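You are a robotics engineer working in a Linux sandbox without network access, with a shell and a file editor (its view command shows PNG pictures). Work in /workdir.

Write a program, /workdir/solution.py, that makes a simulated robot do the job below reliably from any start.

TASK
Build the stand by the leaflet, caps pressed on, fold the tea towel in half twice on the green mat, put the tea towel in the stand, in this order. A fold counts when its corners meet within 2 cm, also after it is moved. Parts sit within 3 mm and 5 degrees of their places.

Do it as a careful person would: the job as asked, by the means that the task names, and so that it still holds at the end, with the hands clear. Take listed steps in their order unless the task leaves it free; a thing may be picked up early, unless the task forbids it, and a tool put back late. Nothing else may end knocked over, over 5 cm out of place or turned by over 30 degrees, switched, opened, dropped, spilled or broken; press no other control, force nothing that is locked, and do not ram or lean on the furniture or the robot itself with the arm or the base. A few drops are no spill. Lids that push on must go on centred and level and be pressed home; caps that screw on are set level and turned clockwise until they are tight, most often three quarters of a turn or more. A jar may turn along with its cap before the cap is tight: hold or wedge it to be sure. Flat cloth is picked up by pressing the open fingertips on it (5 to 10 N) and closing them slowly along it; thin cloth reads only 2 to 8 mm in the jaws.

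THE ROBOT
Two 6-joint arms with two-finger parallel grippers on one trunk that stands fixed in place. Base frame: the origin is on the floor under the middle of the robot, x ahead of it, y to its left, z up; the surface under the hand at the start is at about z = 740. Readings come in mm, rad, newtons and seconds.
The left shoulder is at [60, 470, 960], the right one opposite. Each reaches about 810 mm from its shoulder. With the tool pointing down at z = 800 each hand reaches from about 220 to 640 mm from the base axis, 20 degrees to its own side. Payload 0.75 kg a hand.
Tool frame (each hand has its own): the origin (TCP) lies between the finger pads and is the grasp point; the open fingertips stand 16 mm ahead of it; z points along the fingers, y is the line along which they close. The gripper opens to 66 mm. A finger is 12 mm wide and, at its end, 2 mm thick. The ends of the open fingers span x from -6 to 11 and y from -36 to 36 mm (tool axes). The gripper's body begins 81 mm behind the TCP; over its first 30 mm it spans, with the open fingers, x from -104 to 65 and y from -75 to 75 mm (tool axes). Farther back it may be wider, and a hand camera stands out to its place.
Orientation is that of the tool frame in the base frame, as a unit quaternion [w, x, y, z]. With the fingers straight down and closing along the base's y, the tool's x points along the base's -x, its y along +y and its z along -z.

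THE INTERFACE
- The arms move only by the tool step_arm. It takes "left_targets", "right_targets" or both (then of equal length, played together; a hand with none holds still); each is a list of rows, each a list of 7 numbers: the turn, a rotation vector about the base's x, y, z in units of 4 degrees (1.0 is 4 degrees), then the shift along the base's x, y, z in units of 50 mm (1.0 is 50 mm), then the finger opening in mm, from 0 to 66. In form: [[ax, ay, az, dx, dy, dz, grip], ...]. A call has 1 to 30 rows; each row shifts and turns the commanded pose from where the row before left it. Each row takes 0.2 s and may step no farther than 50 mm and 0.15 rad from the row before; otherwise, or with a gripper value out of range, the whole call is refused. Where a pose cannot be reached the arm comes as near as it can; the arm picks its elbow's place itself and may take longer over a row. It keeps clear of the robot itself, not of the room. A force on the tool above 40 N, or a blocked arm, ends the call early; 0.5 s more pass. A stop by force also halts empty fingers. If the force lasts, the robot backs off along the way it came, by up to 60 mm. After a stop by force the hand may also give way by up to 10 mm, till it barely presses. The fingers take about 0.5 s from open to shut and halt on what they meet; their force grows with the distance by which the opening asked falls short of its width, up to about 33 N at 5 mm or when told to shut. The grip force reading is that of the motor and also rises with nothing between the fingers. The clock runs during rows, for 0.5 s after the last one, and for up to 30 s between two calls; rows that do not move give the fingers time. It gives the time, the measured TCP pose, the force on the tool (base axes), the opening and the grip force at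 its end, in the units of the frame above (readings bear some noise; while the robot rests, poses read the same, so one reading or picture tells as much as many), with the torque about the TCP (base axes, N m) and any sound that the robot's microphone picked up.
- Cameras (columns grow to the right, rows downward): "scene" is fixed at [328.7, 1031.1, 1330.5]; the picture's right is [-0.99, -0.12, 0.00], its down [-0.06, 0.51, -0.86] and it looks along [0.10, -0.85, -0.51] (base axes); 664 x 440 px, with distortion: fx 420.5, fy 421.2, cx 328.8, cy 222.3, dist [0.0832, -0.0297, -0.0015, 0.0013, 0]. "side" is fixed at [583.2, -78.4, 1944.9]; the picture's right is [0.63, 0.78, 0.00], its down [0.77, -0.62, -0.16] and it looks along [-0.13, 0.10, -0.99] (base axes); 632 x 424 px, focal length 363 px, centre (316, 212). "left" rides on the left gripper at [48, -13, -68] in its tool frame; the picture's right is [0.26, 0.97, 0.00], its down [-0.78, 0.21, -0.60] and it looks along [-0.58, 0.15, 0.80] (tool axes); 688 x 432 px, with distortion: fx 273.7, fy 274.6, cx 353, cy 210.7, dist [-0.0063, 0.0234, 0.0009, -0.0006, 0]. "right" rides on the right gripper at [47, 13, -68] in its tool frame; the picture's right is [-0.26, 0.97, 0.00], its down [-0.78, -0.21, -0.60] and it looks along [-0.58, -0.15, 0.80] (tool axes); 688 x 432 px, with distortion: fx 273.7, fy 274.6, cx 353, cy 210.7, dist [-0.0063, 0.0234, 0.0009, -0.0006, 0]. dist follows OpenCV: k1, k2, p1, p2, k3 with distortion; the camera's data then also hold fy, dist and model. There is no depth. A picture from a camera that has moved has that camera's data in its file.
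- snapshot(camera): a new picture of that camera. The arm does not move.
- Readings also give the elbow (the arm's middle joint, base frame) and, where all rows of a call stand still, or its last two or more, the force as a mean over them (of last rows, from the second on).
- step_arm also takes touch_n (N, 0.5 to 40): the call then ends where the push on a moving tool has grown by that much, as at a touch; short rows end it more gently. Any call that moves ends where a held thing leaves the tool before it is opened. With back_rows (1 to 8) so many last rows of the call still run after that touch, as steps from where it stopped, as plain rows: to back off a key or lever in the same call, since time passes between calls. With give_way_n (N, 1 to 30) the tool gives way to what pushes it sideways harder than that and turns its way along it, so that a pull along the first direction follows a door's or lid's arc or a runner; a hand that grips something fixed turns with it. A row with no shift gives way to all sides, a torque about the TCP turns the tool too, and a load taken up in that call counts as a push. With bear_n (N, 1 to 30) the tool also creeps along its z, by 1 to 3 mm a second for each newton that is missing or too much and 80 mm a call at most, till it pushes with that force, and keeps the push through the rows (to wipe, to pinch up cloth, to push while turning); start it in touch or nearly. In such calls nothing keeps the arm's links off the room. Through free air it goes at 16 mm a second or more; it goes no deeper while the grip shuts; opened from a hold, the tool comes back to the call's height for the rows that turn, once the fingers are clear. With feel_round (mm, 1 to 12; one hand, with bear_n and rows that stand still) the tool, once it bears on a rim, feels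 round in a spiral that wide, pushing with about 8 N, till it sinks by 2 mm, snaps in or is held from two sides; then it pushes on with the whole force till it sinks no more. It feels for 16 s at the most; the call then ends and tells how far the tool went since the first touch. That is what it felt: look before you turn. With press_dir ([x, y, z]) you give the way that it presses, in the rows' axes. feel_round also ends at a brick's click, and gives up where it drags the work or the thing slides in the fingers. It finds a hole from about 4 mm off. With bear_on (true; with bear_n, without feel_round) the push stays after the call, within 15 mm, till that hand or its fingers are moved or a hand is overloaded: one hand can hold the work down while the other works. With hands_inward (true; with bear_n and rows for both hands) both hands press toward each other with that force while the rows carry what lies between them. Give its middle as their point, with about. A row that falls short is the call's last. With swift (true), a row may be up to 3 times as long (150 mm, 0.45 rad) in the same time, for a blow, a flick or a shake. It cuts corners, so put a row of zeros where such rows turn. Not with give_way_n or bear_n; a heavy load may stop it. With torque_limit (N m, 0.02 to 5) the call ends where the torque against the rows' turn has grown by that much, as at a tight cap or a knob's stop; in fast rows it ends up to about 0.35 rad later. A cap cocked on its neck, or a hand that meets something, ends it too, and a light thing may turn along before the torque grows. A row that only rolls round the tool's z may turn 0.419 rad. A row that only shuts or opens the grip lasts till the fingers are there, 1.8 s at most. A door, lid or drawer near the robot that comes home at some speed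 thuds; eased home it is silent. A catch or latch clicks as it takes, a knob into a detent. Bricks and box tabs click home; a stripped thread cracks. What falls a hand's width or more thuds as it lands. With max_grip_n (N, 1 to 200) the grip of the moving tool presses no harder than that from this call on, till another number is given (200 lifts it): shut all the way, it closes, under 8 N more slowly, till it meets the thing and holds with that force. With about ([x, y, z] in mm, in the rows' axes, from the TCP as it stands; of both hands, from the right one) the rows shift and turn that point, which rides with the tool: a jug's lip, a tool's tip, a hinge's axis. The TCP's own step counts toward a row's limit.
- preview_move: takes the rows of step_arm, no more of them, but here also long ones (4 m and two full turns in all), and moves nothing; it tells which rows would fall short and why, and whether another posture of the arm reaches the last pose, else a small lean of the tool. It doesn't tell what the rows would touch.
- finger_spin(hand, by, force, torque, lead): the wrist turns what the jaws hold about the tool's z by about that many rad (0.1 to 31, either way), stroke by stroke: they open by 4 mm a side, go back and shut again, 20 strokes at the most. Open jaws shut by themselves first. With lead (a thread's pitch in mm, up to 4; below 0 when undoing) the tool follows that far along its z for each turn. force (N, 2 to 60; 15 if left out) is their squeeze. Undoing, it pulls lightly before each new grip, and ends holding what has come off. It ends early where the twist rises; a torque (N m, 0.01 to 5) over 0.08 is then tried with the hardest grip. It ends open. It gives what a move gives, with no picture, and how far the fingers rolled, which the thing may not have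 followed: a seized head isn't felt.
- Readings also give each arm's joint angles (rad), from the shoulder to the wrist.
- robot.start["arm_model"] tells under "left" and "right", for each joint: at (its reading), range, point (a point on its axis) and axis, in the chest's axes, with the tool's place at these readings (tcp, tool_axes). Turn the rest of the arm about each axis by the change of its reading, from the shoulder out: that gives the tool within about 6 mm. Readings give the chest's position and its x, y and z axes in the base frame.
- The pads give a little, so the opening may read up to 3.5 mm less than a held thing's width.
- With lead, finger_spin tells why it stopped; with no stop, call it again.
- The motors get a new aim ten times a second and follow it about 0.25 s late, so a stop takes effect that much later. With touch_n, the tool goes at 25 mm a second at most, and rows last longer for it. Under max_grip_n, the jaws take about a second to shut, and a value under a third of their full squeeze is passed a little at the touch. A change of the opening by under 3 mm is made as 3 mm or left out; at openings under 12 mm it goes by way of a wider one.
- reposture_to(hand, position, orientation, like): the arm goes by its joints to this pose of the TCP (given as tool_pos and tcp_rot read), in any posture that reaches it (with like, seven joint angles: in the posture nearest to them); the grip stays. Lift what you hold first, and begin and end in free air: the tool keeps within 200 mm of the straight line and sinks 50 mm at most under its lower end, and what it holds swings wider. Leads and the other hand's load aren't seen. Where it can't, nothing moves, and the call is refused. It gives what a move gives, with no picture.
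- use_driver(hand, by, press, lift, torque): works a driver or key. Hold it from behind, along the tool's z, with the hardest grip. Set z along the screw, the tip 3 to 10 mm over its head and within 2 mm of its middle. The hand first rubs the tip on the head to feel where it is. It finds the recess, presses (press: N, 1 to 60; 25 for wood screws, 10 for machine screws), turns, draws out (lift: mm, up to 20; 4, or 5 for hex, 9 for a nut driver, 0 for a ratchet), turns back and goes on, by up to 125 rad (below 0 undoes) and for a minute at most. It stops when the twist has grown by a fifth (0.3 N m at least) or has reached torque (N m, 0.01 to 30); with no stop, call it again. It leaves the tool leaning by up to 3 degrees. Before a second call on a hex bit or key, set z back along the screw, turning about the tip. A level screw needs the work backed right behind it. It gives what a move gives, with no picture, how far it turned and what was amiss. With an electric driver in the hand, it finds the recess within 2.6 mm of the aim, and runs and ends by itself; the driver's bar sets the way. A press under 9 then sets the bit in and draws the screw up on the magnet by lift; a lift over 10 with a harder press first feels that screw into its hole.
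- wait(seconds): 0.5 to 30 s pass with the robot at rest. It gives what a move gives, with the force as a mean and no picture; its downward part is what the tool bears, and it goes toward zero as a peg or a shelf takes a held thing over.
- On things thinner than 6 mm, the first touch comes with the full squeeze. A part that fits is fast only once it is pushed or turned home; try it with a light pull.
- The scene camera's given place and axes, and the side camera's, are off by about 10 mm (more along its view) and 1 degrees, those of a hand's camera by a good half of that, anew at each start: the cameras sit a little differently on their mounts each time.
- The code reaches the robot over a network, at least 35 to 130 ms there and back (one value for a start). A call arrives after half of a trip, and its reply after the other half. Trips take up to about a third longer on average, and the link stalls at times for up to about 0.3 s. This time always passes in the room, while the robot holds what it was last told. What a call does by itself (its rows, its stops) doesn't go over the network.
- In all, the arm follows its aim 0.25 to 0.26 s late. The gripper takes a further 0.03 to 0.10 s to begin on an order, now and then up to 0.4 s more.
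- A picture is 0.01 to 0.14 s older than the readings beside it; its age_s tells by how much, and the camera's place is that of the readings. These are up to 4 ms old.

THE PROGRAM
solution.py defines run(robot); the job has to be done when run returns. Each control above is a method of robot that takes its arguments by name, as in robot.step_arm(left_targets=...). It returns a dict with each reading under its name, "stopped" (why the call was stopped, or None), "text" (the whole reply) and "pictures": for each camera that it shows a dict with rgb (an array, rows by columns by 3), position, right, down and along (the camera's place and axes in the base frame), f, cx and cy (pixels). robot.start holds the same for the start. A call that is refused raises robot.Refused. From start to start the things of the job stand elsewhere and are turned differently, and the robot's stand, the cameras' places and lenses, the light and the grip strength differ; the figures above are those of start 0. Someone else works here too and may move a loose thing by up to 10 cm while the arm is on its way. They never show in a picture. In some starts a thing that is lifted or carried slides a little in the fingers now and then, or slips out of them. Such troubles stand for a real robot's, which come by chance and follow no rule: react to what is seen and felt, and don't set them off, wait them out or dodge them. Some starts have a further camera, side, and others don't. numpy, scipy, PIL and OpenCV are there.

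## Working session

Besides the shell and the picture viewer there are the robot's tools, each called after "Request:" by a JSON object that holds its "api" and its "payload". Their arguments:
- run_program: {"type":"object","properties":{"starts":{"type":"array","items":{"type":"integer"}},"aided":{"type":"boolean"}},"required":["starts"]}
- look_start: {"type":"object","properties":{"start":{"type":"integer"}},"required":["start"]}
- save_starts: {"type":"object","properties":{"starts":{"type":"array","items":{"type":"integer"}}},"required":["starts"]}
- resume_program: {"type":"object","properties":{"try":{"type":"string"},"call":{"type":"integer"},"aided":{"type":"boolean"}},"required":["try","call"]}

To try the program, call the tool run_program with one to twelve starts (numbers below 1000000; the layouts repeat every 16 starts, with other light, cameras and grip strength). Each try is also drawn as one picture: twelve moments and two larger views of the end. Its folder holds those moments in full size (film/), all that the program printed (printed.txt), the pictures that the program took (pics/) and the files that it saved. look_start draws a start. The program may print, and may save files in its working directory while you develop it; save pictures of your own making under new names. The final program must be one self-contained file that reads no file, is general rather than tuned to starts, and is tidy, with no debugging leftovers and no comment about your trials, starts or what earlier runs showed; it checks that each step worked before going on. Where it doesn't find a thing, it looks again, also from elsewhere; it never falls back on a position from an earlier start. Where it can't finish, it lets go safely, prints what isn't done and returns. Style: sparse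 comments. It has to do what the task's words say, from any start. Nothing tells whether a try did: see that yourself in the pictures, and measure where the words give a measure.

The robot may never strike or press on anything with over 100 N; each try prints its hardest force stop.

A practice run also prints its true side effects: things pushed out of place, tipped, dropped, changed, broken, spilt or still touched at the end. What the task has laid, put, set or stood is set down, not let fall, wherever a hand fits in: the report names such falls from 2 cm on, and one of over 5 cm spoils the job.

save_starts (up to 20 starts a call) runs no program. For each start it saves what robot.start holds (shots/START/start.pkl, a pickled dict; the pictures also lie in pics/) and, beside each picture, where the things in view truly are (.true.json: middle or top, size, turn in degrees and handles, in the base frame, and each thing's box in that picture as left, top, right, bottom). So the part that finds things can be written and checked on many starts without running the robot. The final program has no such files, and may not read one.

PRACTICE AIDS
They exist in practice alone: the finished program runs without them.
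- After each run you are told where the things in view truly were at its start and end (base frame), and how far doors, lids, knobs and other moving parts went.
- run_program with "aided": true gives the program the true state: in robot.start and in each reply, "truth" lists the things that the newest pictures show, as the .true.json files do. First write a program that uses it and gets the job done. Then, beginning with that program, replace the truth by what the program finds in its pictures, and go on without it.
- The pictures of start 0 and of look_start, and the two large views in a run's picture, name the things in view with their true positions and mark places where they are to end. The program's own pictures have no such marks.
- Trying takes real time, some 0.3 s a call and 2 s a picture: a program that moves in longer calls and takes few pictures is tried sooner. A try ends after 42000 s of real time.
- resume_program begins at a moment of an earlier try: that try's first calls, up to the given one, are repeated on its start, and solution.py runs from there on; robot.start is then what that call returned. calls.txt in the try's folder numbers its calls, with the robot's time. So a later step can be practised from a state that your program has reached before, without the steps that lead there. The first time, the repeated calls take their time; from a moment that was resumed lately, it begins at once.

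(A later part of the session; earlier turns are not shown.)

Request:
{"api": "resume_program", "payload": {"try": "013_start0", "call": 42, "aided": true}}

```text
start 0: the program ran to its end; ended at 72 s after 12 calls; force stops 0; side effects: tea towel is still touched; picture: runs/015_start0/film.png
truly, at the start (base frame, mm): stand middle [499.0, -344.0, 779.0], turned -98.0 degrees; long slat middle [328.0, 432.0, 754.0], turned -87.0 degrees; long slat middle [371.0, 435.0, 754.0], turned -87.0 degrees; long slat middle [414.0, 437.0, 754.0], turned -87.0 degrees; long slat middle [457.0, 440.0, 754.0], turned -87.0 degrees; short slat middle [497.0, 482.0, 754.0], turned -87.0 degrees; short slat middle [540.0, 484.0, 754.0], turned -87.0 degrees; short slat middle [583.0, 486.0, 754.0], turned -87.0 degrees; short slat middle [628.0, 520.0, 754.0], turned 86.0 degrees; price board middle [499.0, -344.0, 778.0], turned -98.0 degrees; dowel cap middle [514.0, 295.0, 758.0], turned -160.0 degrees; dowel cap middle [628.0, 310.0, 758.0], turned -46.0 degrees; tea towel middle [433.0, 32.0, 741.0], its own corners [[327.0, 261.0, 741.0], [262.0, -134.0, 733.0], [532.0, -190.0, 741.0], [599.0, 205.0, 741.0]], 100% lying open; green mat top [485.0, 30.0, 740.0], turned -90.0 degrees; stand top [499.0, -344.0, 752.0], turned -98.0 degrees
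truly, at the end (base frame, mm): stand middle [499.0, -344.0, 779.0], turned -98.0 degrees; long slat middle [328.0, 432.0, 754.0], turned -87.0 degrees; long slat middle [371.0, 435.0, 754.0], turned -87.0 degrees; long slat middle [414.0, 437.0, 754.0], turned -87.0 degrees; long slat middle [457.0, 440.0, 754.0], turned -87.0 degrees; short slat middle [497.0, 482.0, 754.0], turned -87.0 degrees; short slat middle [540.0, 484.0, 754.0], turned -87.0 degrees; short slat middle [583.0, 486.0, 754.0], turned -87.0 degrees; short slat middle [628.0, 520.0, 754.0], turned 86.0 degrees; price board middle [499.0, -344.0, 778.0], turned -98.0 degrees; dowel cap middle [514.0, 295.0, 758.0], turned -160.0 degrees; dowel cap middle [628.0, 310.0, 758.0], turned -46.0 degrees; tea towel middle [382.0, 18.0, 743.0], its own corners [[439.0, 220.0, 741.0], [447.0, -168.0, 741.0], [458.0, -168.0, 742.0], [435.0, 216.0, 743.0]], 50% lying open; green mat top [485.0, 30.0, 740.0], turned -90.0 degrees; stand top [499.0, -344.0, 752.0], turned -98.0 degrees; stand leaflet middle [787.0, 54.0, 873.0], turned -96.0 degrees
```

```bash
cd /workdir && ls runs | tail -3; for r in runs/014* runs/015*; do echo == $r; grep -v -E "settle|shot" $r/log.txt | sed 's/\.0,/,/g;s/\.0]/]/g' | cut -c1-150; done
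```

```text
013_start48
014_start0
015_start0
== runs/014_start0
PEEK 5 fold1 [[439, 220, 741], [443, -180, 741], [449, -179, 742], [435, 216, 743]] 760.0 0.51
V 2
SCOOP 7.6 [-4.8 -4.1 23.1] [-3.1 -8.1 15.3] [10.43 -3.51  8.93]
PEEK 19 up [[463, 7, 779], [435, -34, 1112], [440, -57, 1132], [423, 12, 780]] 1154.0 0.1
3.6
PEEK 22 hang2 [[421, -230, 768], [439, -244, 1104], [459, -249, 1122], [388, -215, 779]] 1155.0 0.1
PEEK 24 half2 [[423, -192, 741], [438, 62, 885], [449, 42, 912], [388, -156, 753]] 927.0 0.27
PEEK 26 near2 [[423, -191, 741], [440, -71, 774], [462, -76, 797], [388, -156, 753]] 826.0 0.23
PEEK 29 near2 [[416, -189, 746], [392, -111, 760], [404, -124, 776], [372, -165, 746]] 804.0 0.2
PEEK 37 fold2 [[414, -163, 741], [379, -149, 759], [401, -143, 760], [367, -166, 741]] 789.0 0.2
== runs/015_start0
PEEK 5 fold1 [[439, 220, 741], [443, -180, 741], [449, -179, 742], [435, 216, 743]] 760.0 0.51
V 3
   STOP stopped in row 1 (right hand): the held thing left the tool; the commanded pose is now the measured one []
Traceback (most recent call last):
  File "solution.py", line 648, in run
    g = scoop(rig, arm, (c[1] + c[2]) / 2 - across * u, bearing(u), v, w, outside, step, depth); pitch = 0
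  File "solution.py", line 631, in scoop
    rig.move_together({arm: [pose(o, -depth)]}, speed=12, pressing=True, grips={arm: o})
    ~~~~~~~~~~~~~~~~~^^^^^^^^^^^^^^^^^^^^^^^^^^^^^^^^^^^^^^^^^^^^^^^^^^^^^^^^^^^^^^^^^^^
  File "solution.py", line 326, in move_together
    raise Trouble(f'a move was stopped: {stopped}')
<run_path>.Trouble: a move was stopped: stopped in row 1 (right hand): the held thing left the tool; the commanded pose is now the measured one
```

```bash
cd /workdir/dev; python3 -c "
from lib import *
S=shots('014_start0','scoop')
I=[s.rgb[0:260,170:520] for s in S]
i,l=peeks('014_start0','scene',(260,60,435,190)); I+=[cv2.resize(x,None,fx=2,fy=2) for x in i[1:3]]
i,l=peeks('014_start0','scene',(260,130,435,260)); I+=[cv2.resize(x,None,fx=2,fy=2) for x in i[3:]]
I.append(shots('014_start0','fold2')[0].rgb[0:260,170:520])
grid(I,cols=4)
"
```

```text
(no output)
```

View /workdir/view/a.png

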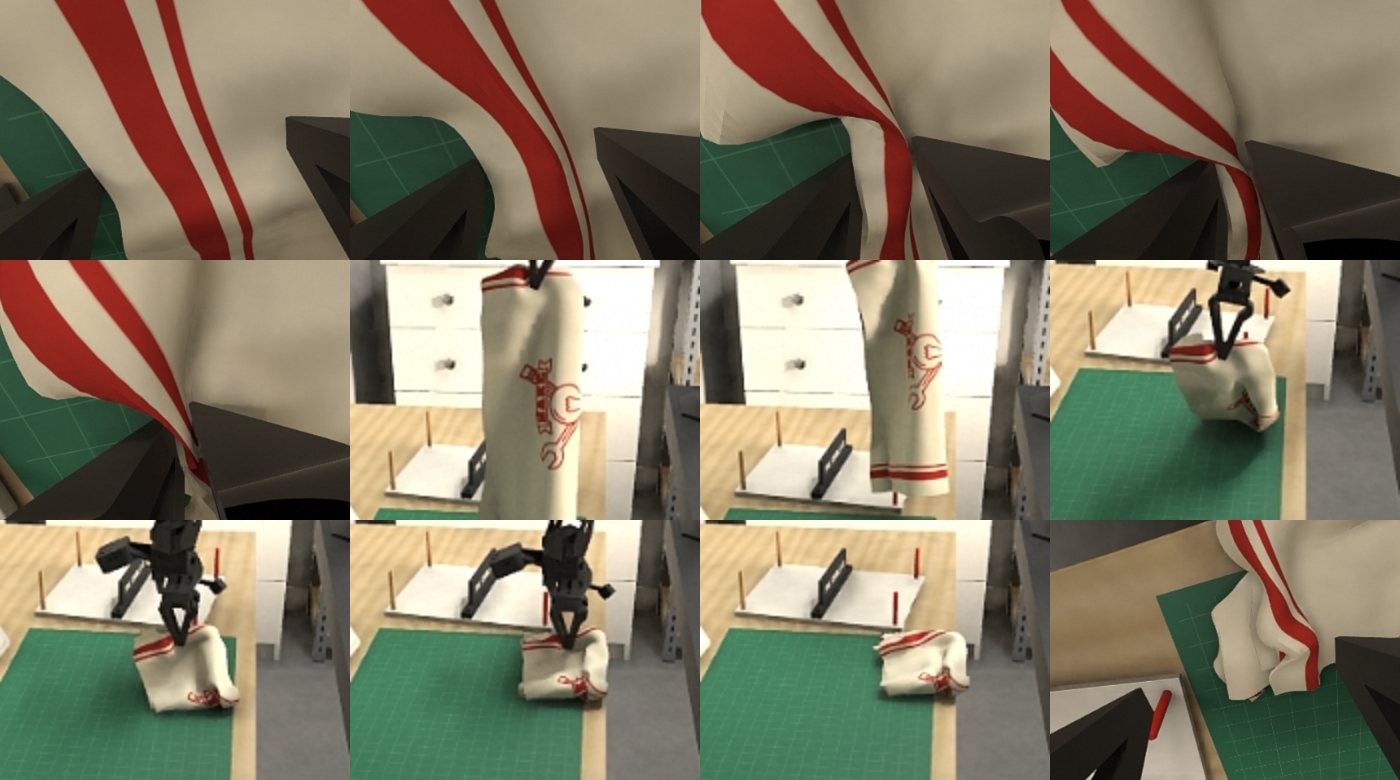

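```bash
cd /workdir
cat > dev/e14.py <<'EOF'
def scoop(rig, arm, edge, heading, inward, w, outside, step, depth, pitch=0):
    """edge: a point on the stack's edge."""
    spot = at_height(edge + inward * (w - outside), CLOTH + step - 1)
    def pose(opening, dz):
        tilt = spin(np.cross(inward, UP) * np.arctan2(step, w))
        T = tip_pose(spot + dz * UP, heading, pitch)
        T = frame(spot + dz * UP, tilt) @ shifted(T, -(spot + dz * UP))
        return shifted(T, -(tilt @ inward) * opening / 2)
    arm.grip = w
    rig.move(arm, pose(w, 70), pose(w, 9)); rig.settle(arm, within=2)
    rig.move(arm, pose(w, -depth), speed=30); f0 = arm.force
    rig.shoot(arm, 'scoop')
    rig.follow({arm: [pose(0, -depth)]}, speed=12, pressing=True, grips={arm: 0})
    rig.send({arm: [arm.aim] * 2})
    rig.shoot(arm, 'scoop')
    say('SCOOP', arm.opening, f0, arm.force, (arm.pose - arm.goal)[:3, 3])
    return at_height(apply(arm.pose, [0, 0, TIP]), CLOTH)

def run(robot):
    V = run_number() % 2
    try:
        rig = resumed(robot, 0, '006_start0')
        for arm in rig.arms: rig.resync(arm, rest_pose(arm))
        c = peek(rig, 'fold1', ('scene',))
        arm = rig.left
        rig.move(rig.right, tool_pose([260, -520, 1000], 0))
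        w, outside, step, depth, across = [(30, 6, 2, 9, 62), (44, 6, 2, 8, 45)][V]
        say('V', V)
        a, b = at_height((c[0] + c[3]) / 2, CLOTH), at_height((c[1] + c[2]) / 2, CLOTH)
        v = unit(b - a); u = np.cross(UP, v)
        g = scoop(rig, arm, a - across * u - 7 * u, bearing(u), v, w, outside, step, depth)
        hem = w - outside
        end = b - across * u - v * (hem + 5)
        def path(*pts): return [lean_pose(arm, g + (end - g) * t + h * UP, bearing(u)) for t, h in pts]
        rig.move(arm, *path((0.02, 25), (0.25, 115), (0.5, 165)), speed=80); peek(rig, 'up', ('scene',)); say(arm.opening)
        rig.move(arm, *path((0.75, 115), (0.9, 60)), speed=80); peek(rig, 'near', ('scene',)); rig.shoot(arm, 'scoop')
        rig.move(arm, *path((1, 22)), speed=60); peek(rig, 'over', ('scene',)); rig.shoot(arm, 'scoop')
        rig.send({arm: [arm.aim] * 4}, grips={arm: 24}); peek(rig, 'opened', ('scene',)); rig.shoot(arm, 'scoop')
        rig.move(arm, raised(arm.goal, 60), speed=60); rig.shoot(arm, 'scoop')
        rig.move(arm, rest_pose(arm))
        c = peek(rig, 'fold2', ('scene',))
    except Exception:
        say(traceback.format_exc())
EOF
python3 dev/build.py dev/devtools.py dev/cloth0.py dev/e14.py
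```

```text
(no output)
```

Request:
{"api": "resume_program", "payload": {"try": "013_start0", "call": 42, "aided": true}}

```text
start 0: the program ran to its end; ended at 70 s after 13 calls; force stops 0; side effects: none; picture: runs/016_start0/film.png
truly, at the start (base frame, mm): stand middle [499.0, -344.0, 779.0], turned -98.0 degrees; long slat middle [328.0, 432.0, 754.0], turned -87.0 degrees; long slat middle [371.0, 435.0, 754.0], turned -87.0 degrees; long slat middle [414.0, 437.0, 754.0], turned -87.0 degrees; long slat middle [457.0, 440.0, 754.0], turned -87.0 degrees; short slat middle [497.0, 482.0, 754.0], turned -87.0 degrees; short slat middle [540.0, 484.0, 754.0], turned -87.0 degrees; short slat middle [583.0, 486.0, 754.0], turned -87.0 degrees; short slat middle [628.0, 520.0, 754.0], turned 86.0 degrees; price board middle [499.0, -344.0, 778.0], turned -98.0 degrees; dowel cap middle [514.0, 295.0, 758.0], turned -160.0 degrees; dowel cap middle [628.0, 310.0, 758.0], turned -46.0 degrees; tea towel middle [433.0, 32.0, 741.0], its own corners [[327.0, 261.0, 741.0], [262.0, -134.0, 733.0], [532.0, -190.0, 741.0], [599.0, 205.0, 741.0]], 100% lying open; green mat top [485.0, 30.0, 740.0], turned -90.0 degrees; stand top [499.0, -344.0, 752.0], turned -98.0 degrees
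truly, at the end (base frame, mm): stand middle [499.0, -344.0, 779.0], turned -98.0 degrees; long slat middle [328.0, 432.0, 754.0], turned -87.0 degrees; long slat middle [371.0, 435.0, 754.0], turned -87.0 degrees; long slat middle [414.0, 437.0, 754.0], turned -87.0 degrees; long slat middle [457.0, 440.0, 754.0], turned -87.0 degrees; short slat middle [497.0, 482.0, 754.0], turned -87.0 degrees; short slat middle [540.0, 484.0, 754.0], turned -87.0 degrees; short slat middle [583.0, 486.0, 754.0], turned -87.0 degrees; short slat middle [628.0, 520.0, 754.0], turned 86.0 degrees; price board middle [499.0, -344.0, 778.0], turned -98.0 degrees; dowel cap middle [514.0, 295.0, 758.0], turned -160.0 degrees; dowel cap middle [628.0, 310.0, 758.0], turned -46.0 degrees; tea towel middle [381.0, 13.0, 743.0], its own corners [[442.0, 216.0, 741.0], [443.0, -180.0, 741.0], [448.0, -179.0, 742.0], [439.0, 210.0, 743.0]], 51% lying open; green mat top [485.0, 30.0, 740.0], turned -90.0 degrees; stand top [499.0, -344.0, 752.0], turned -98.0 degrees; slat board middle [478.0, 441.0, 744.0], turned -87.0 degrees
```

Request:
{"api": "resume_program", "payload": {"try": "013_start0", "call": 42, "aided": true}}

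```text
start 0: the program ran to its end; ended at 88 s after 26 calls; force stops 0; side effects: none; picture: runs/017_start0/film.png
truly, at the start (base frame, mm): stand middle [499.0, -344.0, 779.0], turned -98.0 degrees; long slat middle [328.0, 432.0, 754.0], turned -87.0 degrees; long slat middle [371.0, 435.0, 754.0], turned -87.0 degrees; long slat middle [414.0, 437.0, 754.0], turned -87.0 degrees; long slat middle [457.0, 440.0, 754.0], turned -87.0 degrees; short slat middle [497.0, 482.0, 754.0], turned -87.0 degrees; short slat middle [540.0, 484.0, 754.0], turned -87.0 degrees; short slat middle [583.0, 486.0, 754.0], turned -87.0 degrees; short slat middle [628.0, 520.0, 754.0], turned 86.0 degrees; price board middle [499.0, -344.0, 778.0], turned -98.0 degrees; dowel cap middle [514.0, 295.0, 758.0], turned -160.0 degrees; dowel cap middle [628.0, 310.0, 758.0], turned -46.0 degrees; tea towel middle [433.0, 32.0, 741.0], its own corners [[327.0, 261.0, 741.0], [262.0, -134.0, 733.0], [532.0, -190.0, 741.0], [599.0, 205.0, 741.0]], 100% lying open; green mat top [485.0, 30.0, 740.0], turned -90.0 degrees; stand top [499.0, -344.0, 752.0], turned -98.0 degrees
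truly, at the end (base frame, mm): stand middle [499.0, -344.0, 779.0], turned -98.0 degrees; long slat middle [328.0, 432.0, 754.0], turned -87.0 degrees; long slat middle [371.0, 435.0, 754.0], turned -87.0 degrees; long slat middle [414.0, 437.0, 754.0], turned -87.0 degrees; long slat middle [457.0, 440.0, 754.0], turned -87.0 degrees; short slat middle [497.0, 482.0, 754.0], turned -87.0 degrees; short slat middle [540.0, 484.0, 754.0], turned -87.0 degrees; short slat middle [583.0, 486.0, 754.0], turned -87.0 degrees; short slat middle [628.0, 520.0, 754.0], turned 86.0 degrees; price board middle [499.0, -344.0, 778.0], turned -98.0 degrees; dowel cap middle [514.0, 295.0, 758.0], turned -160.0 degrees; dowel cap middle [628.0, 310.0, 758.0], turned -46.0 degrees; tea towel middle [388.0, -84.0, 748.0], its own corners [[461.0, -161.0, 755.0], [442.0, -178.0, 741.0], [451.0, -177.0, 742.0], [439.0, -158.0, 775.0]], 27% lying open; green mat top [485.0, 30.0, 740.0], turned -90.0 degrees; stand top [499.0, -344.0, 752.0], turned -98.0 degrees; slat board middle [478.0, 441.0, 744.0], turned -87.0 degrees
```

```bash
cd /workdir && for r in runs/016* runs/017*; do echo == $r; grep -v -E "settle|shot" $r/log.txt | sed 's/\.0,/,/g;s/\.0]/]/g' | cut -c1-150; done; cd dev;  python3 -c "
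from lib import *
I=[]
for r in ('016_start0','017_start0'):
    I+=[cv2.resize(s.rgb[0:300,140:560],(252,180)) for s in shots(r,'scoop')]
    i,l=peeks(r,'scene',(290,150,416,240)); I+=[cv2.resize(x,None,fx=2,fy=2) for x in i]
grid(I,cols=6)
"
```

```text
== runs/016_start0
PEEK 4 fold1 [[439, 220, 741], [443, -180, 741], [449, -179, 742], [435, 216, 743]] 760.0 0.51
V 0
SCOOP 8.6 [-6.9  7.5 23.7] [-5.3  8.4 20.1] [5.2  1.27 8.72]
   STOP stopped in row 4 (left hand): the held thing left the tool; the commanded pose is now the measured one []
Traceback (most recent call last):
  File "solution.py", line 650, in run
    rig.move(arm, *path((0.02, 25), (0.25, 115), (0.5, 165)), speed=80); peek(rig, 'up', ('scene',)); say(arm.opening)
    ~~~~~~~~^^^^^^^^^^^^^^^^^^^^^^^^^^^^^^^^^^^^^^^^^^^^^^^^^^^^^^^^^^^
  File "solution.py", line 319, in move
    self.move_together({arm: path[1:]}, speed)
    ~~~~~~~~~~~~~~~~~~^^^^^^^^^^^^^^^^^^^^^^^^
  File "solution.py", line 326, in move_together
    raise Trouble(f'a move was stopped: {stopped}')
<run_path>.Trouble: a move was stopped: stopped in row 4 (left hand): the held thing left the tool; the commanded pose is now the measured one

== runs/017_start0
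PEEK 4 fold1 [[439, 220, 741], [443, -180, 741], [449, -179, 742], [435, 216, 743]] 760.0 0.51
V 1
SCOOP 4.3 [-5.9  6.3 21.8] [-4.3  6.8 15. ] [5.06 1.97 7.9 ]
PEEK 13 up [[396, 60, 918], [442, -178, 741], [448, -177, 742], [419, 28, 930]] 930.0 0.31
2.5
PEEK 15 near [[405, -64, 816], [442, -178, 741], [448, -177, 742], [414, -95, 829]] 829.0 0.27
PEEK 18 over [[415, -104, 796], [442, -178, 741], [451, -176, 742], [413, -112, 791]] 796.0 0.27
PEEK 21 opened [[458, -156, 765], [442, -178, 741], [450, -177, 742], [440, -151, 773]] 773.0 0.27
PEEK 26 fold2 [[461, -161, 755], [442, -178, 741], [451, -177, 742], [439, -158, 775]] 784.0 0.27
```

View /workdir/view/a.png

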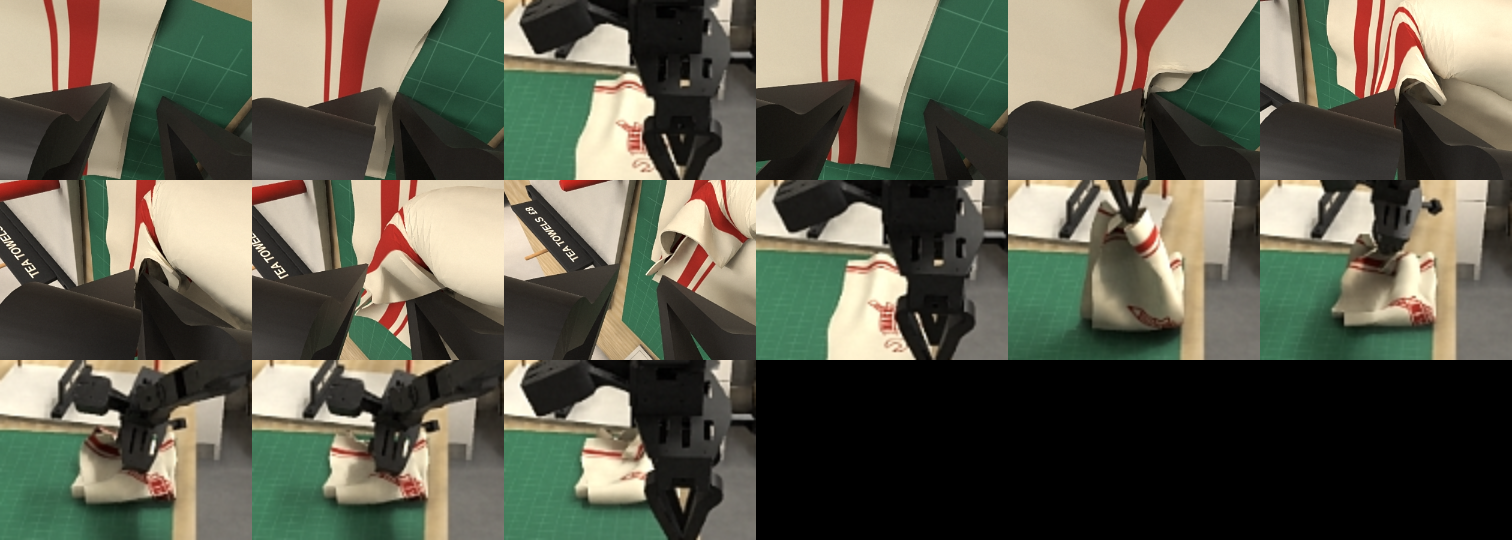

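```bash
cd /workdir && python3 - <<'EOF'
s=open('dev/e14.py').read()
open('dev/cloth0.py','a').write('\n'+s[:s.index('def run(robot)')])
open('dev/e15.py','w').write('''
def top_view(rig, arm, p, tag):
    rig.move(arm, lean_pose(arm, at_height(p, 900) + [-60, 0, 0], 0, rad(-10))); rig.shoot(arm, tag)

def run(robot):
    import os
    V = int(os.getcwd().split('start')[-1]) // 16
    try:
        rig = Rig(robot); load_cal(rig, '006_start0')
        for arm in rig.arms: rig.resync(arm, rest_pose(arm))
        c = fold1(rig, 530, 30)
        arm = rig.left
        rig.move(rig.right, tool_pose([260, -520, 1000], 0))
        w, outside, step, depth, across, hr, lean = [(48, 6, 2, 8, 66, 22, 0), (60, 6, 2, 7, 66, 22, 0), (48, 6, 2, 8, 80, 22, 0), (54, 6, 2, 7, 66, 35, 40)][V]
        a, b = at_height((c[0] + c[3]) / 2, CLOTH), at_height((c[1] + c[2]) / 2, CLOTH)
        v = unit(b - a); u = np.cross(UP, v)
        g = scoop(rig, arm, a - across * u - 5 * u, bearing(u), v, w, outside, step, depth)
        end = b - across * u - v * (w - outside - 12)
        def path(*pts):
            out = []
            for t, h, r in pts:
                p = g + (end - g) * t + h * UP
                T = tip_pose(p, bearing(u), 0); T = frame(p, spin(u * rad(r * lean))) @ shifted(T, -p)
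                axis = toward(arm.natural_heading(p) - np.pi / 2)
                for k in range(30):
                    if arm.margin(T) > 0.12: break
                    T = frame(p, spin(axis * rad(2))) @ shifted(T, -p)
                out.append(T)
            return out
        rig.move(arm, *path((0.02, 25, 0.2), (0.25, 115, 1), (0.5, 165, 1)), speed=80); peek(rig, 'up', ('scene',)); say(arm.opening)
        rig.move(arm, *path((0.75, 115, 1), (0.9, 60, 1)), speed=80); peek(rig, 'near', ('scene',)); rig.shoot(arm, 'scoop')
        rig.move(arm, *path((1, hr, 1)), speed=60); peek(rig, 'over', ('scene',)); rig.shoot(arm, 'scoop')
        rig.send({arm: [arm.aim] * 4}, grips={arm: 30}); rig.shoot(arm, 'scoop')
        rig.move(arm, raised(arm.goal, 60), speed=60)
        top_view(rig, arm, b + [-70, 90, 0], 'top')
        rig.move(arm, rest_pose(arm))
        c = peek(rig, 'fold2', ('scene',))
    except Exception:
        say(traceback.format_exc())
''')
EOF
python3 dev/build.py dev/devtools.py dev/cloth0.py dev/e15.py
```

```text
(no output)
```

Request:
{"api": "run_program", "payload": {"starts": [0,16,32,48], "aided": true}}

```text
start 0: the program ran to its end; ended at 92 s after 65 calls; force stops 0; side effects: none; picture: runs/018_start0/film.png
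truly, at the start (base frame, mm): stand middle [499.0, -344.0, 779.0], turned -98.0 degrees; long slat middle [328.0, 432.0, 754.0], turned -87.0 degrees; long slat middle [371.0, 435.0, 754.0], turned -87.0 degrees; long slat middle [414.0, 437.0, 754.0], turned -87.0 degrees; long slat middle [457.0, 440.0, 754.0], turned -87.0 degrees; short slat middle [497.0, 482.0, 754.0], turned -87.0 degrees; short slat middle [540.0, 484.0, 754.0], turned -87.0 degrees; short slat middle [583.0, 486.0, 754.0], turned -87.0 degrees; short slat middle [628.0, 520.0, 754.0], turned 86.0 degrees; price board middle [499.0, -344.0, 778.0], turned -98.0 degrees; dowel cap middle [514.0, 295.0, 758.0], turned -160.0 degrees; dowel cap middle [628.0, 310.0, 758.0], turned -46.0 degrees; tea towel middle [433.0, 32.0, 741.0], its own corners [[327.0, 261.0, 741.0], [262.0, -134.0, 733.0], [532.0, -190.0, 741.0], [599.0, 205.0, 741.0]], 100% lying open; green mat top [485.0, 30.0, 740.0], turned -90.0 degrees; stand top [499.0, -344.0, 752.0], turned -98.0 degrees
truly, at the end (base frame, mm): stand middle [499.0, -344.0, 779.0], turned -98.0 degrees; long slat middle [328.0, 432.0, 754.0], turned -87.0 degrees; long slat middle [371.0, 435.0, 754.0], turned -87.0 degrees; long slat middle [414.0, 437.0, 754.0], turned -87.0 degrees; long slat middle [457.0, 440.0, 754.0], turned -87.0 degrees; short slat middle [497.0, 482.0, 754.0], turned -87.0 degrees; short slat middle [540.0, 484.0, 754.0], turned -87.0 degrees; short slat middle [583.0, 486.0, 754.0], turned -87.0 degrees; short slat middle [628.0, 520.0, 754.0], turned 86.0 degrees; price board middle [499.0, -344.0, 778.0], turned -98.0 degrees; dowel cap middle [514.0, 295.0, 758.0], turned -160.0 degrees; dowel cap middle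 [628.0, 310.0, 758.0], turned -46.0 degrees; tea towel middle [406.0, -42.0, 746.0], its own corners [[473.0, -83.0, 750.0], [465.0, -124.0, 741.0], [472.0, -125.0, 741.0], [478.0, -91.0, 756.0]], 27% lying open; green mat top [485.0, 30.0, 740.0], turned -90.0 degrees; slat board middle [478.0, 441.0, 744.0], turned -87.0 degrees

start 16: the program ran to its end; ended at 93 s after 69 calls; force stops 0; side effects: none; picture: runs/018_start16/film.png
truly, at the start (base frame, mm): stand middle [499.0, -344.0, 779.0], turned -98.0 degrees; long slat middle [328.0, 432.0, 754.0], turned -87.0 degrees; long slat middle [371.0, 435.0, 754.0], turned -87.0 degrees; long slat middle [414.0, 437.0, 754.0], turned -87.0 degrees; long slat middle [457.0, 440.0, 754.0], turned -87.0 degrees; short slat middle [497.0, 482.0, 754.0], turned -87.0 degrees; short slat middle [540.0, 484.0, 754.0], turned -87.0 degrees; short slat middle [583.0, 486.0, 754.0], turned -87.0 degrees; short slat middle [628.0, 520.0, 754.0], turned 86.0 degrees; price board middle [499.0, -344.0, 778.0], turned -98.0 degrees; dowel cap middle [514.0, 295.0, 758.0], turned -160.0 degrees; dowel cap middle [628.0, 310.0, 758.0], turned -46.0 degrees; tea towel middle [433.0, 32.0, 741.0], its own corners [[327.0, 261.0, 741.0], [262.0, -134.0, 733.0], [532.0, -190.0, 741.0], [599.0, 205.0, 741.0]], 100% lying open; green mat top [485.0, 30.0, 740.0], turned -90.0 degrees; stand top [499.0, -344.0, 752.0], turned -98.0 degrees
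truly, at the end (base frame, mm): stand middle [499.0, -344.0, 779.0], turned -98.0 degrees; long slat middle [328.0, 432.0, 754.0], turned -87.0 degrees; long slat middle [371.0, 435.0, 754.0], turned -87.0 degrees; long slat middle [414.0, 437.0, 754.0], turned -87.0 degrees; long slat middle [457.0, 439.0, 754.0], turned -87.0 degrees; short slat middle [497.0, 482.0, 754.0], turned -87.0 degrees; short slat middle [540.0, 484.0, 754.0], turned -87.0 degrees; short slat middle [583.0, 486.0, 754.0], turned -87.0 degrees; short slat middle [628.0, 520.0, 754.0], turned 86.0 degrees; price board middle [499.0, -344.0, 778.0], turned -98.0 degrees; dowel cap middle [514.0, 295.0, 758.0], turned -160.0 degrees; dowel cap middle [628.0, 310.0, 758.0], turned -46.0 degrees; tea towel middle [408.0, -41.0, 745.0], its own corners [[467.0, -139.0, 748.0], [463.0, -131.0, 741.0], [468.0, -130.0, 742.0], [464.0, -149.0, 742.0]], 28% lying open; green mat top [485.0, 30.0, 740.0], turned -90.0 degrees; stand top [499.0, -344.0, 752.0], turned -98.0 degrees; slat board middle [478.0, 441.0, 744.0], turned -87.0 degrees

start 32: the program ran to its end; ended at 91 s after 64 calls; force stops 0; side effects: none; picture: runs/018_start32/film.png
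truly, at the start (base frame, mm): stand middle [499.0, -344.0, 779.0], turned -98.0 degrees; long slat middle [328.0, 432.0, 754.0], turned -87.0 degrees; long slat middle [371.0, 435.0, 754.0], turned -87.0 degrees; long slat middle [414.0, 437.0, 754.0], turned -87.0 degrees; long slat middle [457.0, 440.0, 754.0], turned -87.0 degrees; short slat middle [497.0, 482.0, 754.0], turned -87.0 degrees; short slat middle [540.0, 484.0, 754.0], turned -87.0 degrees; short slat middle [583.0, 486.0, 754.0], turned -87.0 degrees; short slat middle [628.0, 520.0, 754.0], turned 86.0 degrees; price board middle [499.0, -344.0, 778.0], turned -98.0 degrees; dowel cap middle [514.0, 295.0, 758.0], turned -160.0 degrees; dowel cap middle [628.0, 310.0, 758.0], turned -46.0 degrees; tea towel middle [433.0, 32.0, 741.0], its own corners [[327.0, 261.0, 741.0], [262.0, -134.0, 733.0], [532.0, -190.0, 741.0], [599.0, 205.0, 741.0]], 100% lying open; green mat top [485.0, 30.0, 740.0], turned -90.0 degrees; stand top [499.0, -344.0, 752.0], turned -98.0 degrees
truly, at the end (base frame, mm): stand middle [499.0, -344.0, 779.0], turned -98.0 degrees; long slat middle [328.0, 432.0, 754.0], turned -87.0 degrees; long slat middle [371.0, 435.0, 754.0], turned -87.0 degrees; long slat middle [414.0, 437.0, 754.0], turned -87.0 degrees; long slat middle [457.0, 440.0, 754.0], turned -87.0 degrees; short slat middle [497.0, 482.0, 754.0], turned -87.0 degrees; short slat middle [540.0, 484.0, 754.0], turned -87.0 degrees; short slat middle [583.0, 486.0, 754.0], turned -87.0 degrees; short slat middle [628.0, 520.0, 754.0], turned 86.0 degrees; price board middle [499.0, -344.0, 778.0], turned -98.0 degrees; dowel cap middle [514.0, 295.0, 758.0], turned -160.0 degrees; dowel cap middle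 [628.0, 310.0, 758.0], turned -46.0 degrees; tea towel middle [404.0, -44.0, 746.0], its own corners [[474.0, -142.0, 745.0], [466.0, -128.0, 741.0], [466.0, -128.0, 743.0], [467.0, -145.0, 741.0]], 26% lying open; green mat top [485.0, 30.0, 740.0], turned -90.0 degrees; stand top [499.0, -344.0, 752.0], turned -98.0 degrees; slat board middle [478.0, 441.0, 744.0], turned -87.0 degrees

start 48: the program ran to its end; ended at 89 s after 67 calls; force stops 0; side effects: none; picture: runs/018_start48/film.png
truly, at the start (base frame, mm): stand middle [499.0, -343.0, 779.0], turned -97.0 degrees; long slat middle [328.0, 433.0, 754.0], turned -87.0 degrees; long slat middle [371.0, 435.0, 754.0], turned -87.0 degrees; long slat middle [414.0, 437.0, 754.0], turned -87.0 degrees; long slat middle [456.0, 440.0, 754.0], turned -87.0 degrees; short slat middle [497.0, 482.0, 754.0], turned -87.0 degrees; short slat middle [540.0, 484.0, 754.0], turned -87.0 degrees; short slat middle [582.0, 487.0, 754.0], turned -87.0 degrees; short slat middle [628.0, 520.0, 754.0], turned 86.0 degrees; price board middle [499.0, -343.0, 778.0], turned -97.0 degrees; dowel cap middle [514.0, 296.0, 758.0], turned -160.0 degrees; dowel cap middle [627.0, 310.0, 758.0], turned -46.0 degrees; tea towel middle [433.0, 32.0, 741.0], its own corners [[327.0, 261.0, 741.0], [263.0, -134.0, 733.0], [533.0, -190.0, 741.0], [599.0, 206.0, 741.0]], 100% lying open; green mat top [485.0, 30.0, 740.0], turned -90.0 degrees; stand top [499.0, -343.0, 752.0], turned -97.0 degrees
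truly, at the end (base frame, mm): stand middle [499.0, -343.0, 779.0], turned -97.0 degrees; long slat middle [328.0, 433.0, 754.0], turned -87.0 degrees; long slat middle [371.0, 435.0, 754.0], turned -87.0 degrees; long slat middle [414.0, 437.0, 754.0], turned -87.0 degrees; long slat middle [457.0, 440.0, 754.0], turned -87.0 degrees; short slat middle [497.0, 482.0, 754.0], turned -87.0 degrees; short slat middle [540.0, 484.0, 754.0], turned -87.0 degrees; short slat middle [583.0, 487.0, 754.0], turned -87.0 degrees; short slat middle [628.0, 520.0, 754.0], turned 86.0 degrees; price board middle [499.0, -343.0, 778.0], turned -97.0 degrees; dowel cap middle [514.0, 296.0, 758.0], turned -160.0 degrees; dowel cap middle [628.0, 310.0, 758.0], turned -46.0 degrees; tea towel middle [406.0, -41.0, 746.0], its own corners [[475.0, -80.0, 761.0], [467.0, -124.0, 741.0], [467.0, -126.0, 743.0], [471.0, -95.0, 772.0]], 26% lying open; green mat top [485.0, 30.0, 740.0], turned -90.0 degrees; stand top [499.0, -343.0, 752.0], turned -97.0 degrees; slat board middle [478.0, 441.0, 744.0], turned -87.0 degrees
```

```bash
cd /workdir && for r in runs/018*; do echo == $r; grep -E "SCOOP|fold|GAPS|over|Trouble|^[0-9]" $r/log.txt | grep -v shot| sed 's/\.0,/,/g;s/\.0]/]/g' | cut -c1-150; done; cd dev;  python3 -c "
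from lib import *
I=[]
for s,b in ((0,(260,110,420,240)),(16,(320,110,480,240)),(32,(340,150,500,280)),(48,(360,150,520,280))):
    r=f'018_start{s}'
    i,l=peeks(r,'scene',b); I+=[cv2.resize(x,(280,228)) for x,t in zip(i,l) if t in('up','over')]
    I+=[cv2.resize(s.rgb[0:342,140:560],(280,228)) for s in shots(r,'scoop')[1:4:2]+shots(r,'top')]
grid(I,cols=5)
"
```

```text
== runs/018_start0
PEEK 41 fold1 [[454, 271, 741], [467, -130, 741], [476, -129, 741], [455, 262, 743]] 758.0 0.52
GAPS [ 1. -9.  2.] [9. 1. 0.]
SCOOP 3.2 [-4.5  3.7 22.2] [-4.6  8.5 18.9] [5.97 3.62 7.65]
2.9
PEEK 57 over [[439, -55, 759], [465, -124, 741], [473, -124, 741], [457, -60, 765]] 773.0 0.26
PEEK 65 fold2 [[473, -83, 750], [465, -124, 741], [472, -125, 741], [478, -91, 756]] 784.0 0.27
== runs/018_start16
PEEK 43 fold1 [[461, 264, 741], [466, -137, 741], [464, -131, 743], [462, 263, 743]] 761.0 0.51
GAPS [ 1. -1.  2.] [-2.  6.  2.]
SCOOP 7.8 [-8.   1.3 21.6] [-5.1  7.1 16.6] [4.29 5.01 6.51]
4.4
PEEK 61 over [[460, -64, 755], [463, -131, 741], [466, -130, 742], [454, -61, 763]] 780.0 0.27
PEEK 69 fold2 [[467, -139, 748], [463, -131, 741], [468, -130, 742], [464, -149, 742]] 778.0 0.28
== runs/018_start32
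PEEK 42 fold1 [[453, 268, 741], [469, -132, 741], [466, -132, 743], [448, 261, 743]] 761.0 0.51
GAPS [-5. -7.  2.] [-3.  0.  2.]
SCOOP 5.3 [-4.   4.3 25.5] [-4.5  9.1 20.7] [5.05 3.95 7.44]
5.3
PEEK 56 over [[456, -52, 748], [466, -128, 741], [465, -128, 743], [448, -56, 755]] 776.0 0.25
PEEK 64 fold2 [[474, -142, 745], [466, -128, 741], [466, -128, 743], [467, -145, 741]] 775.0 0.26
== runs/018_start48
PEEK 41 fold1 [[457, 269, 741], [469, -131, 741], [465, -131, 743], [453, 264, 743]] 761.0 0.51
GAPS [-4. -5.  2.] [-4.  0.  2.]
SCOOP 5.5 [-3.7  2.1 17.3] [-4.2  5.8 15.3] [4.94 3.99 6.56]
3.7
PEEK 59 over [[453, -52, 771], [467, -124, 741], [466, -126, 742], [449, -54, 776]] 796.0 0.25
PEEK 67 fold2 [[475, -80, 761], [467, -124, 741], [467, -126, 743], [471, -95, 772]] 776.0 0.26
```

View /workdir/view/a.png

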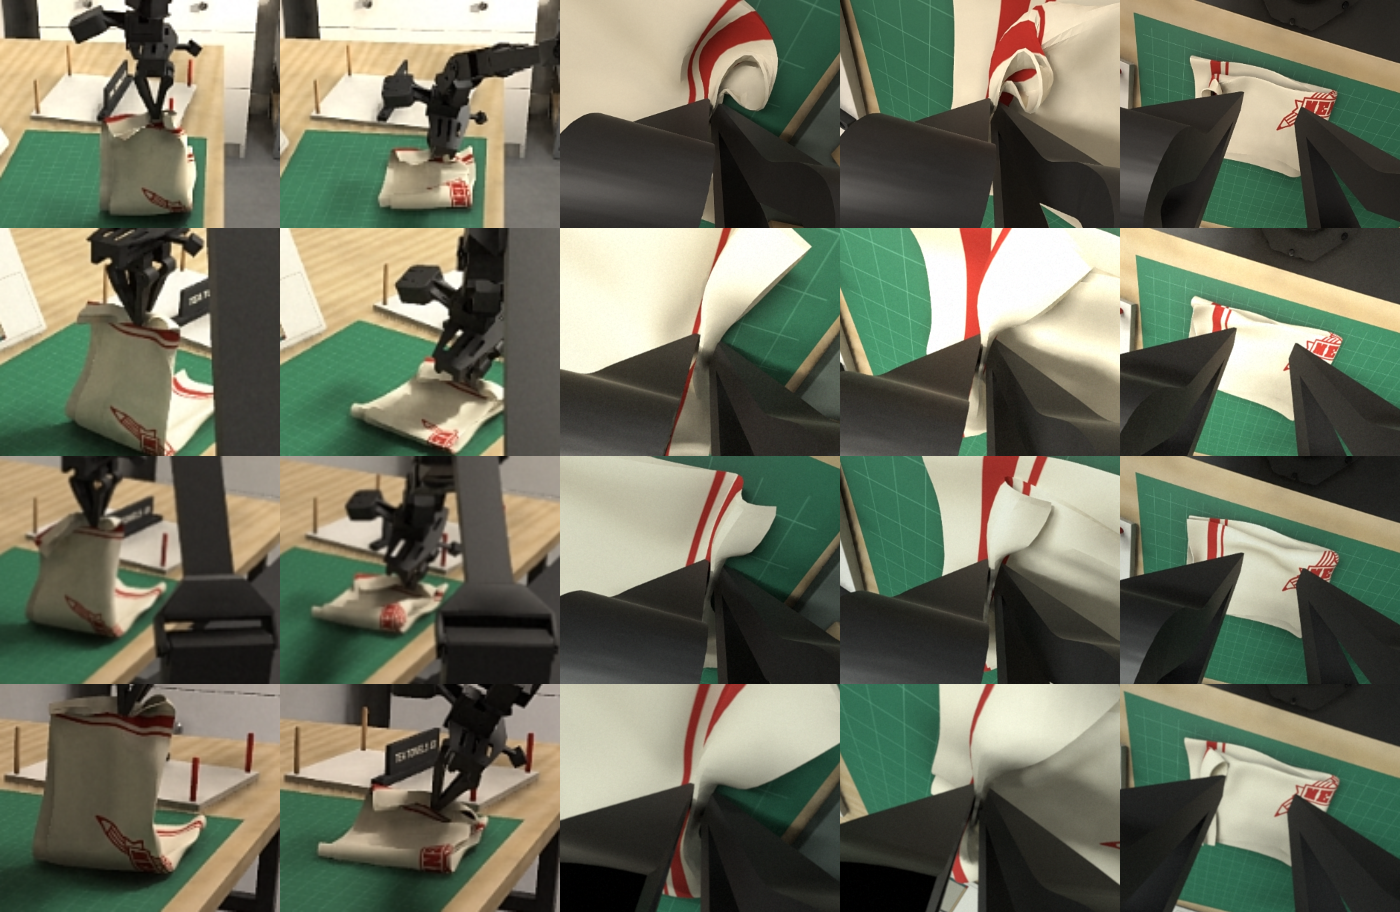

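```bash
cd /workdir
cat > dev/e16.py <<'EOF'
def run(robot):
    V = run_number() % 3
    try:
        rig = resumed(robot, 0, '006_start0')
        arm = rig.right
        rig.resync(rig.left, rest_pose(rig.left)); rig.resync(arm, tool_pose([260, -520, 1000], 0))
        rig.move(rig.left, tool_pose([150, 700, 1000], 1.0))
        c = peek(rig, 'fold2', ('scene',))
        X, Y = np.eye(3)[:2]
        edge, inward, heading, w, L, pitch = [([331, -42, 741], X, np.pi / 2, 58, 140, 0), ([398, 58, 741], -Y, 0.1, 58, 200, rad(15)), ([400, -143, 741], Y, 0, 66, 200, 0)][V]
        say('V', V)
        g = scoop(rig, arm, np.array(edge, float), heading, inward, w, 6, 4, 7, pitch)
        hem = w - 12; L -= hem
        def P(p, h, hd=heading): return lean_pose(arm, at_height(p, CLOTH + h), hd)
        rig.move(arm, P(g, 20), P(g + inward * L * 0.4, L * 0.7), P(g + inward * L * 0.6, L + 50), speed=80); say(arm.opening); peek(rig, 'up', ('scene',)); rig.shoot(arm, 'scoop')
        turn = [-np.pi / 2, 0, 0][V]; hd = heading + turn; d = rz(turn) @ inward
        centre = np.array([430, -60, 0.]); far = centre + d * (L + hem) / 2
        rig.move(arm, P(far + 15 * d, L + 50, hd), speed=80); rig.send({arm: [arm.aim] * 4}); peek(rig, 'hang', ('scene',))
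        rig.move(arm, P(far, L + 10, hd), P(far - d * L * 0.5, L * 0.6, hd), P(far - d * L * 0.85, L * 0.25, hd), P(far - d * L, 10, hd), speed=60); peek(rig, 'laid', ('scene',))
        rig.follow({arm: [P(far - d * (L + w / 2), 10, hd)]}, speed=25, grips={arm: w}); rig.shoot(arm, 'scoop')
        rig.move(arm, raised(arm.goal, 60), speed=60)
        rig.move(arm, lean_pose(arm, at_height(centre, 930) + [-20, 0, 0], 0, rad(10))); rig.shoot(arm, 'scoop')
        rig.move(arm, rest_pose(arm))
        c = peek(rig, 'end', ('scene',))
    except Exception:
        say(traceback.format_exc())
EOF
python3 dev/build.py dev/devtools.py dev/cloth0.py dev/e16.py
```

```text
(no output)
```

Request:
{"api": "resume_program", "payload": {"try": "018_start32", "call": 64, "aided": true}}

```text
start 32: the program ran to its end; ended at 138 s after 30 calls; force stops 0; side effects: none; picture: runs/019_start32/film.png
truly, at the start (base frame, mm): stand middle [499.0, -344.0, 779.0], turned -98.0 degrees; long slat middle [328.0, 432.0, 754.0], turned -87.0 degrees; long slat middle [371.0, 435.0, 754.0], turned -87.0 degrees; long slat middle [414.0, 437.0, 754.0], turned -87.0 degrees; long slat middle [457.0, 440.0, 754.0], turned -87.0 degrees; short slat middle [497.0, 482.0, 754.0], turned -87.0 degrees; short slat middle [540.0, 484.0, 754.0], turned -87.0 degrees; short slat middle [583.0, 486.0, 754.0], turned -87.0 degrees; short slat middle [628.0, 520.0, 754.0], turned 86.0 degrees; price board middle [499.0, -344.0, 778.0], turned -98.0 degrees; dowel cap middle [514.0, 295.0, 758.0], turned -160.0 degrees; dowel cap middle [628.0, 310.0, 758.0], turned -46.0 degrees; tea towel middle [433.0, 32.0, 741.0], its own corners [[327.0, 261.0, 741.0],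 [262.0, -134.0, 733.0], [532.0, -190.0, 741.0], [599.0, 205.0, 741.0]], 100% lying open; green mat top [485.0, 30.0, 740.0], turned -90.0 degrees; stand top [499.0, -344.0, 752.0], turned -98.0 degrees
truly, at the end (base frame, mm): stand middle [499.0, -344.0, 779.0], turned -98.0 degrees; long slat middle [328.0, 432.0, 754.0], turned -87.0 degrees; long slat middle [371.0, 435.0, 754.0], turned -87.0 degrees; long slat middle [414.0, 437.0, 754.0], turned -87.0 degrees; long slat middle [457.0, 440.0, 754.0], turned -87.0 degrees; short slat middle [497.0, 482.0, 754.0], turned -87.0 degrees; short slat middle [540.0, 484.0, 754.0], turned -87.0 degrees; short slat middle [583.0, 486.0, 754.0], turned -87.0 degrees; short slat middle [628.0, 520.0, 754.0], turned 86.0 degrees; price board middle [499.0, -344.0, 778.0], turned -98.0 degrees; dowel cap middle [514.0, 295.0, 758.0], turned -160.0 degrees; dowel cap middle [628.0, 310.0, 758.0], turned -46.0 degrees; tea towel middle [406.0, -98.0, 754.0], its own corners [[464.0, -169.0, 744.0], [423.0, -156.0, 741.0], [394.0, -119.0, 741.0], [417.0, -172.0, 741.0]], 25% lying open; green mat top [485.0, 30.0, 740.0], turned -90.0 degrees; stand top [499.0, -344.0, 752.0], turned -98.0 degrees
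```

Request:
{"api": "resume_program", "payload": {"try": "018_start32", "call": 64, "aided": true}}

```text
start 32: the program ran to its end; ended at 134 s after 27 calls; force stops 0; side effects: none; picture: runs/020_start32/film.png
truly, at the start (base frame, mm): stand middle [499.0, -344.0, 779.0], turned -98.0 degrees; long slat middle [328.0, 432.0, 754.0], turned -87.0 degrees; long slat middle [371.0, 435.0, 754.0], turned -87.0 degrees; long slat middle [414.0, 437.0, 754.0], turned -87.0 degrees; long slat middle [457.0, 440.0, 754.0], turned -87.0 degrees; short slat middle [497.0, 482.0, 754.0], turned -87.0 degrees; short slat middle [540.0, 484.0, 754.0], turned -87.0 degrees; short slat middle [583.0, 486.0, 754.0], turned -87.0 degrees; short slat middle [628.0, 520.0, 754.0], turned 86.0 degrees; price board middle [499.0, -344.0, 778.0], turned -98.0 degrees; dowel cap middle [514.0, 295.0, 758.0], turned -160.0 degrees; dowel cap middle [628.0, 310.0, 758.0], turned -46.0 degrees; tea towel middle [433.0, 32.0, 741.0], its own corners [[327.0, 261.0, 741.0], [262.0, -134.0, 733.0], [532.0, -190.0, 741.0], [599.0, 205.0, 741.0]], 100% lying open; green mat top [485.0, 30.0, 740.0], turned -90.0 degrees; stand top [499.0, -344.0, 752.0], turned -98.0 degrees
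truly, at the end (base frame, mm): stand middle [499.0, -344.0, 779.0], turned -98.0 degrees; long slat middle [328.0, 432.0, 754.0], turned -87.0 degrees; long slat middle [371.0, 435.0, 754.0], turned -87.0 degrees; long slat middle [414.0, 437.0, 754.0], turned -87.0 degrees; long slat middle [457.0, 440.0, 754.0], turned -87.0 degrees; short slat middle [497.0, 482.0, 754.0], turned -87.0 degrees; short slat middle [540.0, 484.0, 754.0], turned -87.0 degrees; short slat middle [583.0, 486.0, 754.0], turned -87.0 degrees; short slat middle [628.0, 520.0, 754.0], turned 86.0 degrees; price board middle [499.0, -344.0, 778.0], turned -98.0 degrees; dowel cap middle [514.0, 295.0, 758.0], turned -160.0 degrees; dowel cap middle [628.0, 310.0, 758.0], turned -46.0 degrees; tea towel middle [435.0, -61.0, 747.0], its own corners [[499.0, -165.0, 742.0], [495.0, -136.0, 741.0], [499.0, -143.0, 741.0], [500.0, -159.0, 741.0]], 26% lying open; green mat top [485.0, 30.0, 740.0], turned -90.0 degrees; stand top [499.0, -344.0, 752.0], turned -98.0 degrees
```

Request:
{"api": "resume_program", "payload": {"try": "018_start32", "call": 64, "aided": true}}

```text
start 32: the program ran to its end; ended at 135 s after 27 calls; force stops 0; side effects: none; picture: runs/021_start32/film.png
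truly, at the start (base frame, mm): stand middle [499.0, -344.0, 779.0], turned -98.0 degrees; long slat middle [328.0, 432.0, 754.0], turned -87.0 degrees; long slat middle [371.0, 435.0, 754.0], turned -87.0 degrees; long slat middle [414.0, 437.0, 754.0], turned -87.0 degrees; long slat middle [457.0, 440.0, 754.0], turned -87.0 degrees; short slat middle [497.0, 482.0, 754.0], turned -87.0 degrees; short slat middle [540.0, 484.0, 754.0], turned -87.0 degrees; short slat middle [583.0, 486.0, 754.0], turned -87.0 degrees; short slat middle [628.0, 520.0, 754.0], turned 86.0 degrees; price board middle [499.0, -344.0, 778.0], turned -98.0 degrees; dowel cap middle [514.0, 295.0, 758.0], turned -160.0 degrees; dowel cap middle [628.0, 310.0, 758.0], turned -46.0 degrees; tea towel middle [433.0, 32.0, 741.0], its own corners [[327.0, 261.0, 741.0], [262.0, -134.0, 733.0], [532.0, -190.0, 741.0], [599.0, 205.0, 741.0]], 100% lying open; green mat top [485.0, 30.0, 740.0], turned -90.0 degrees; stand top [499.0, -344.0, 752.0], turned -98.0 degrees
truly, at the end (base frame, mm): stand middle [499.0, -344.0, 779.0], turned -98.0 degrees; long slat middle [328.0, 432.0, 754.0], turned -87.0 degrees; long slat middle [371.0, 435.0, 754.0], turned -87.0 degrees; long slat middle [414.0, 437.0, 754.0], turned -87.0 degrees; long slat middle [457.0, 440.0, 754.0], turned -87.0 degrees; short slat middle [497.0, 482.0, 754.0], turned -87.0 degrees; short slat middle [540.0, 484.0, 754.0], turned -87.0 degrees; short slat middle [583.0, 486.0, 754.0], turned -87.0 degrees; short slat middle [628.0, 520.0, 754.0], turned 86.0 degrees; price board middle [499.0, -344.0, 778.0], turned -98.0 degrees; dowel cap middle [514.0, 295.0, 758.0], turned -160.0 degrees; dowel cap middle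 [628.0, 310.0, 758.0], turned -46.0 degrees; tea towel middle [436.0, -69.0, 752.0], its own corners [[343.0, -106.0, 746.0], [388.0, -109.0, 741.0], [370.0, -120.0, 741.0], [360.0, -101.0, 741.0]], 23% lying open; green mat top [485.0, 30.0, 740.0], turned -90.0 degrees; stand top [499.0, -344.0, 752.0], turned -98.0 degrees
```

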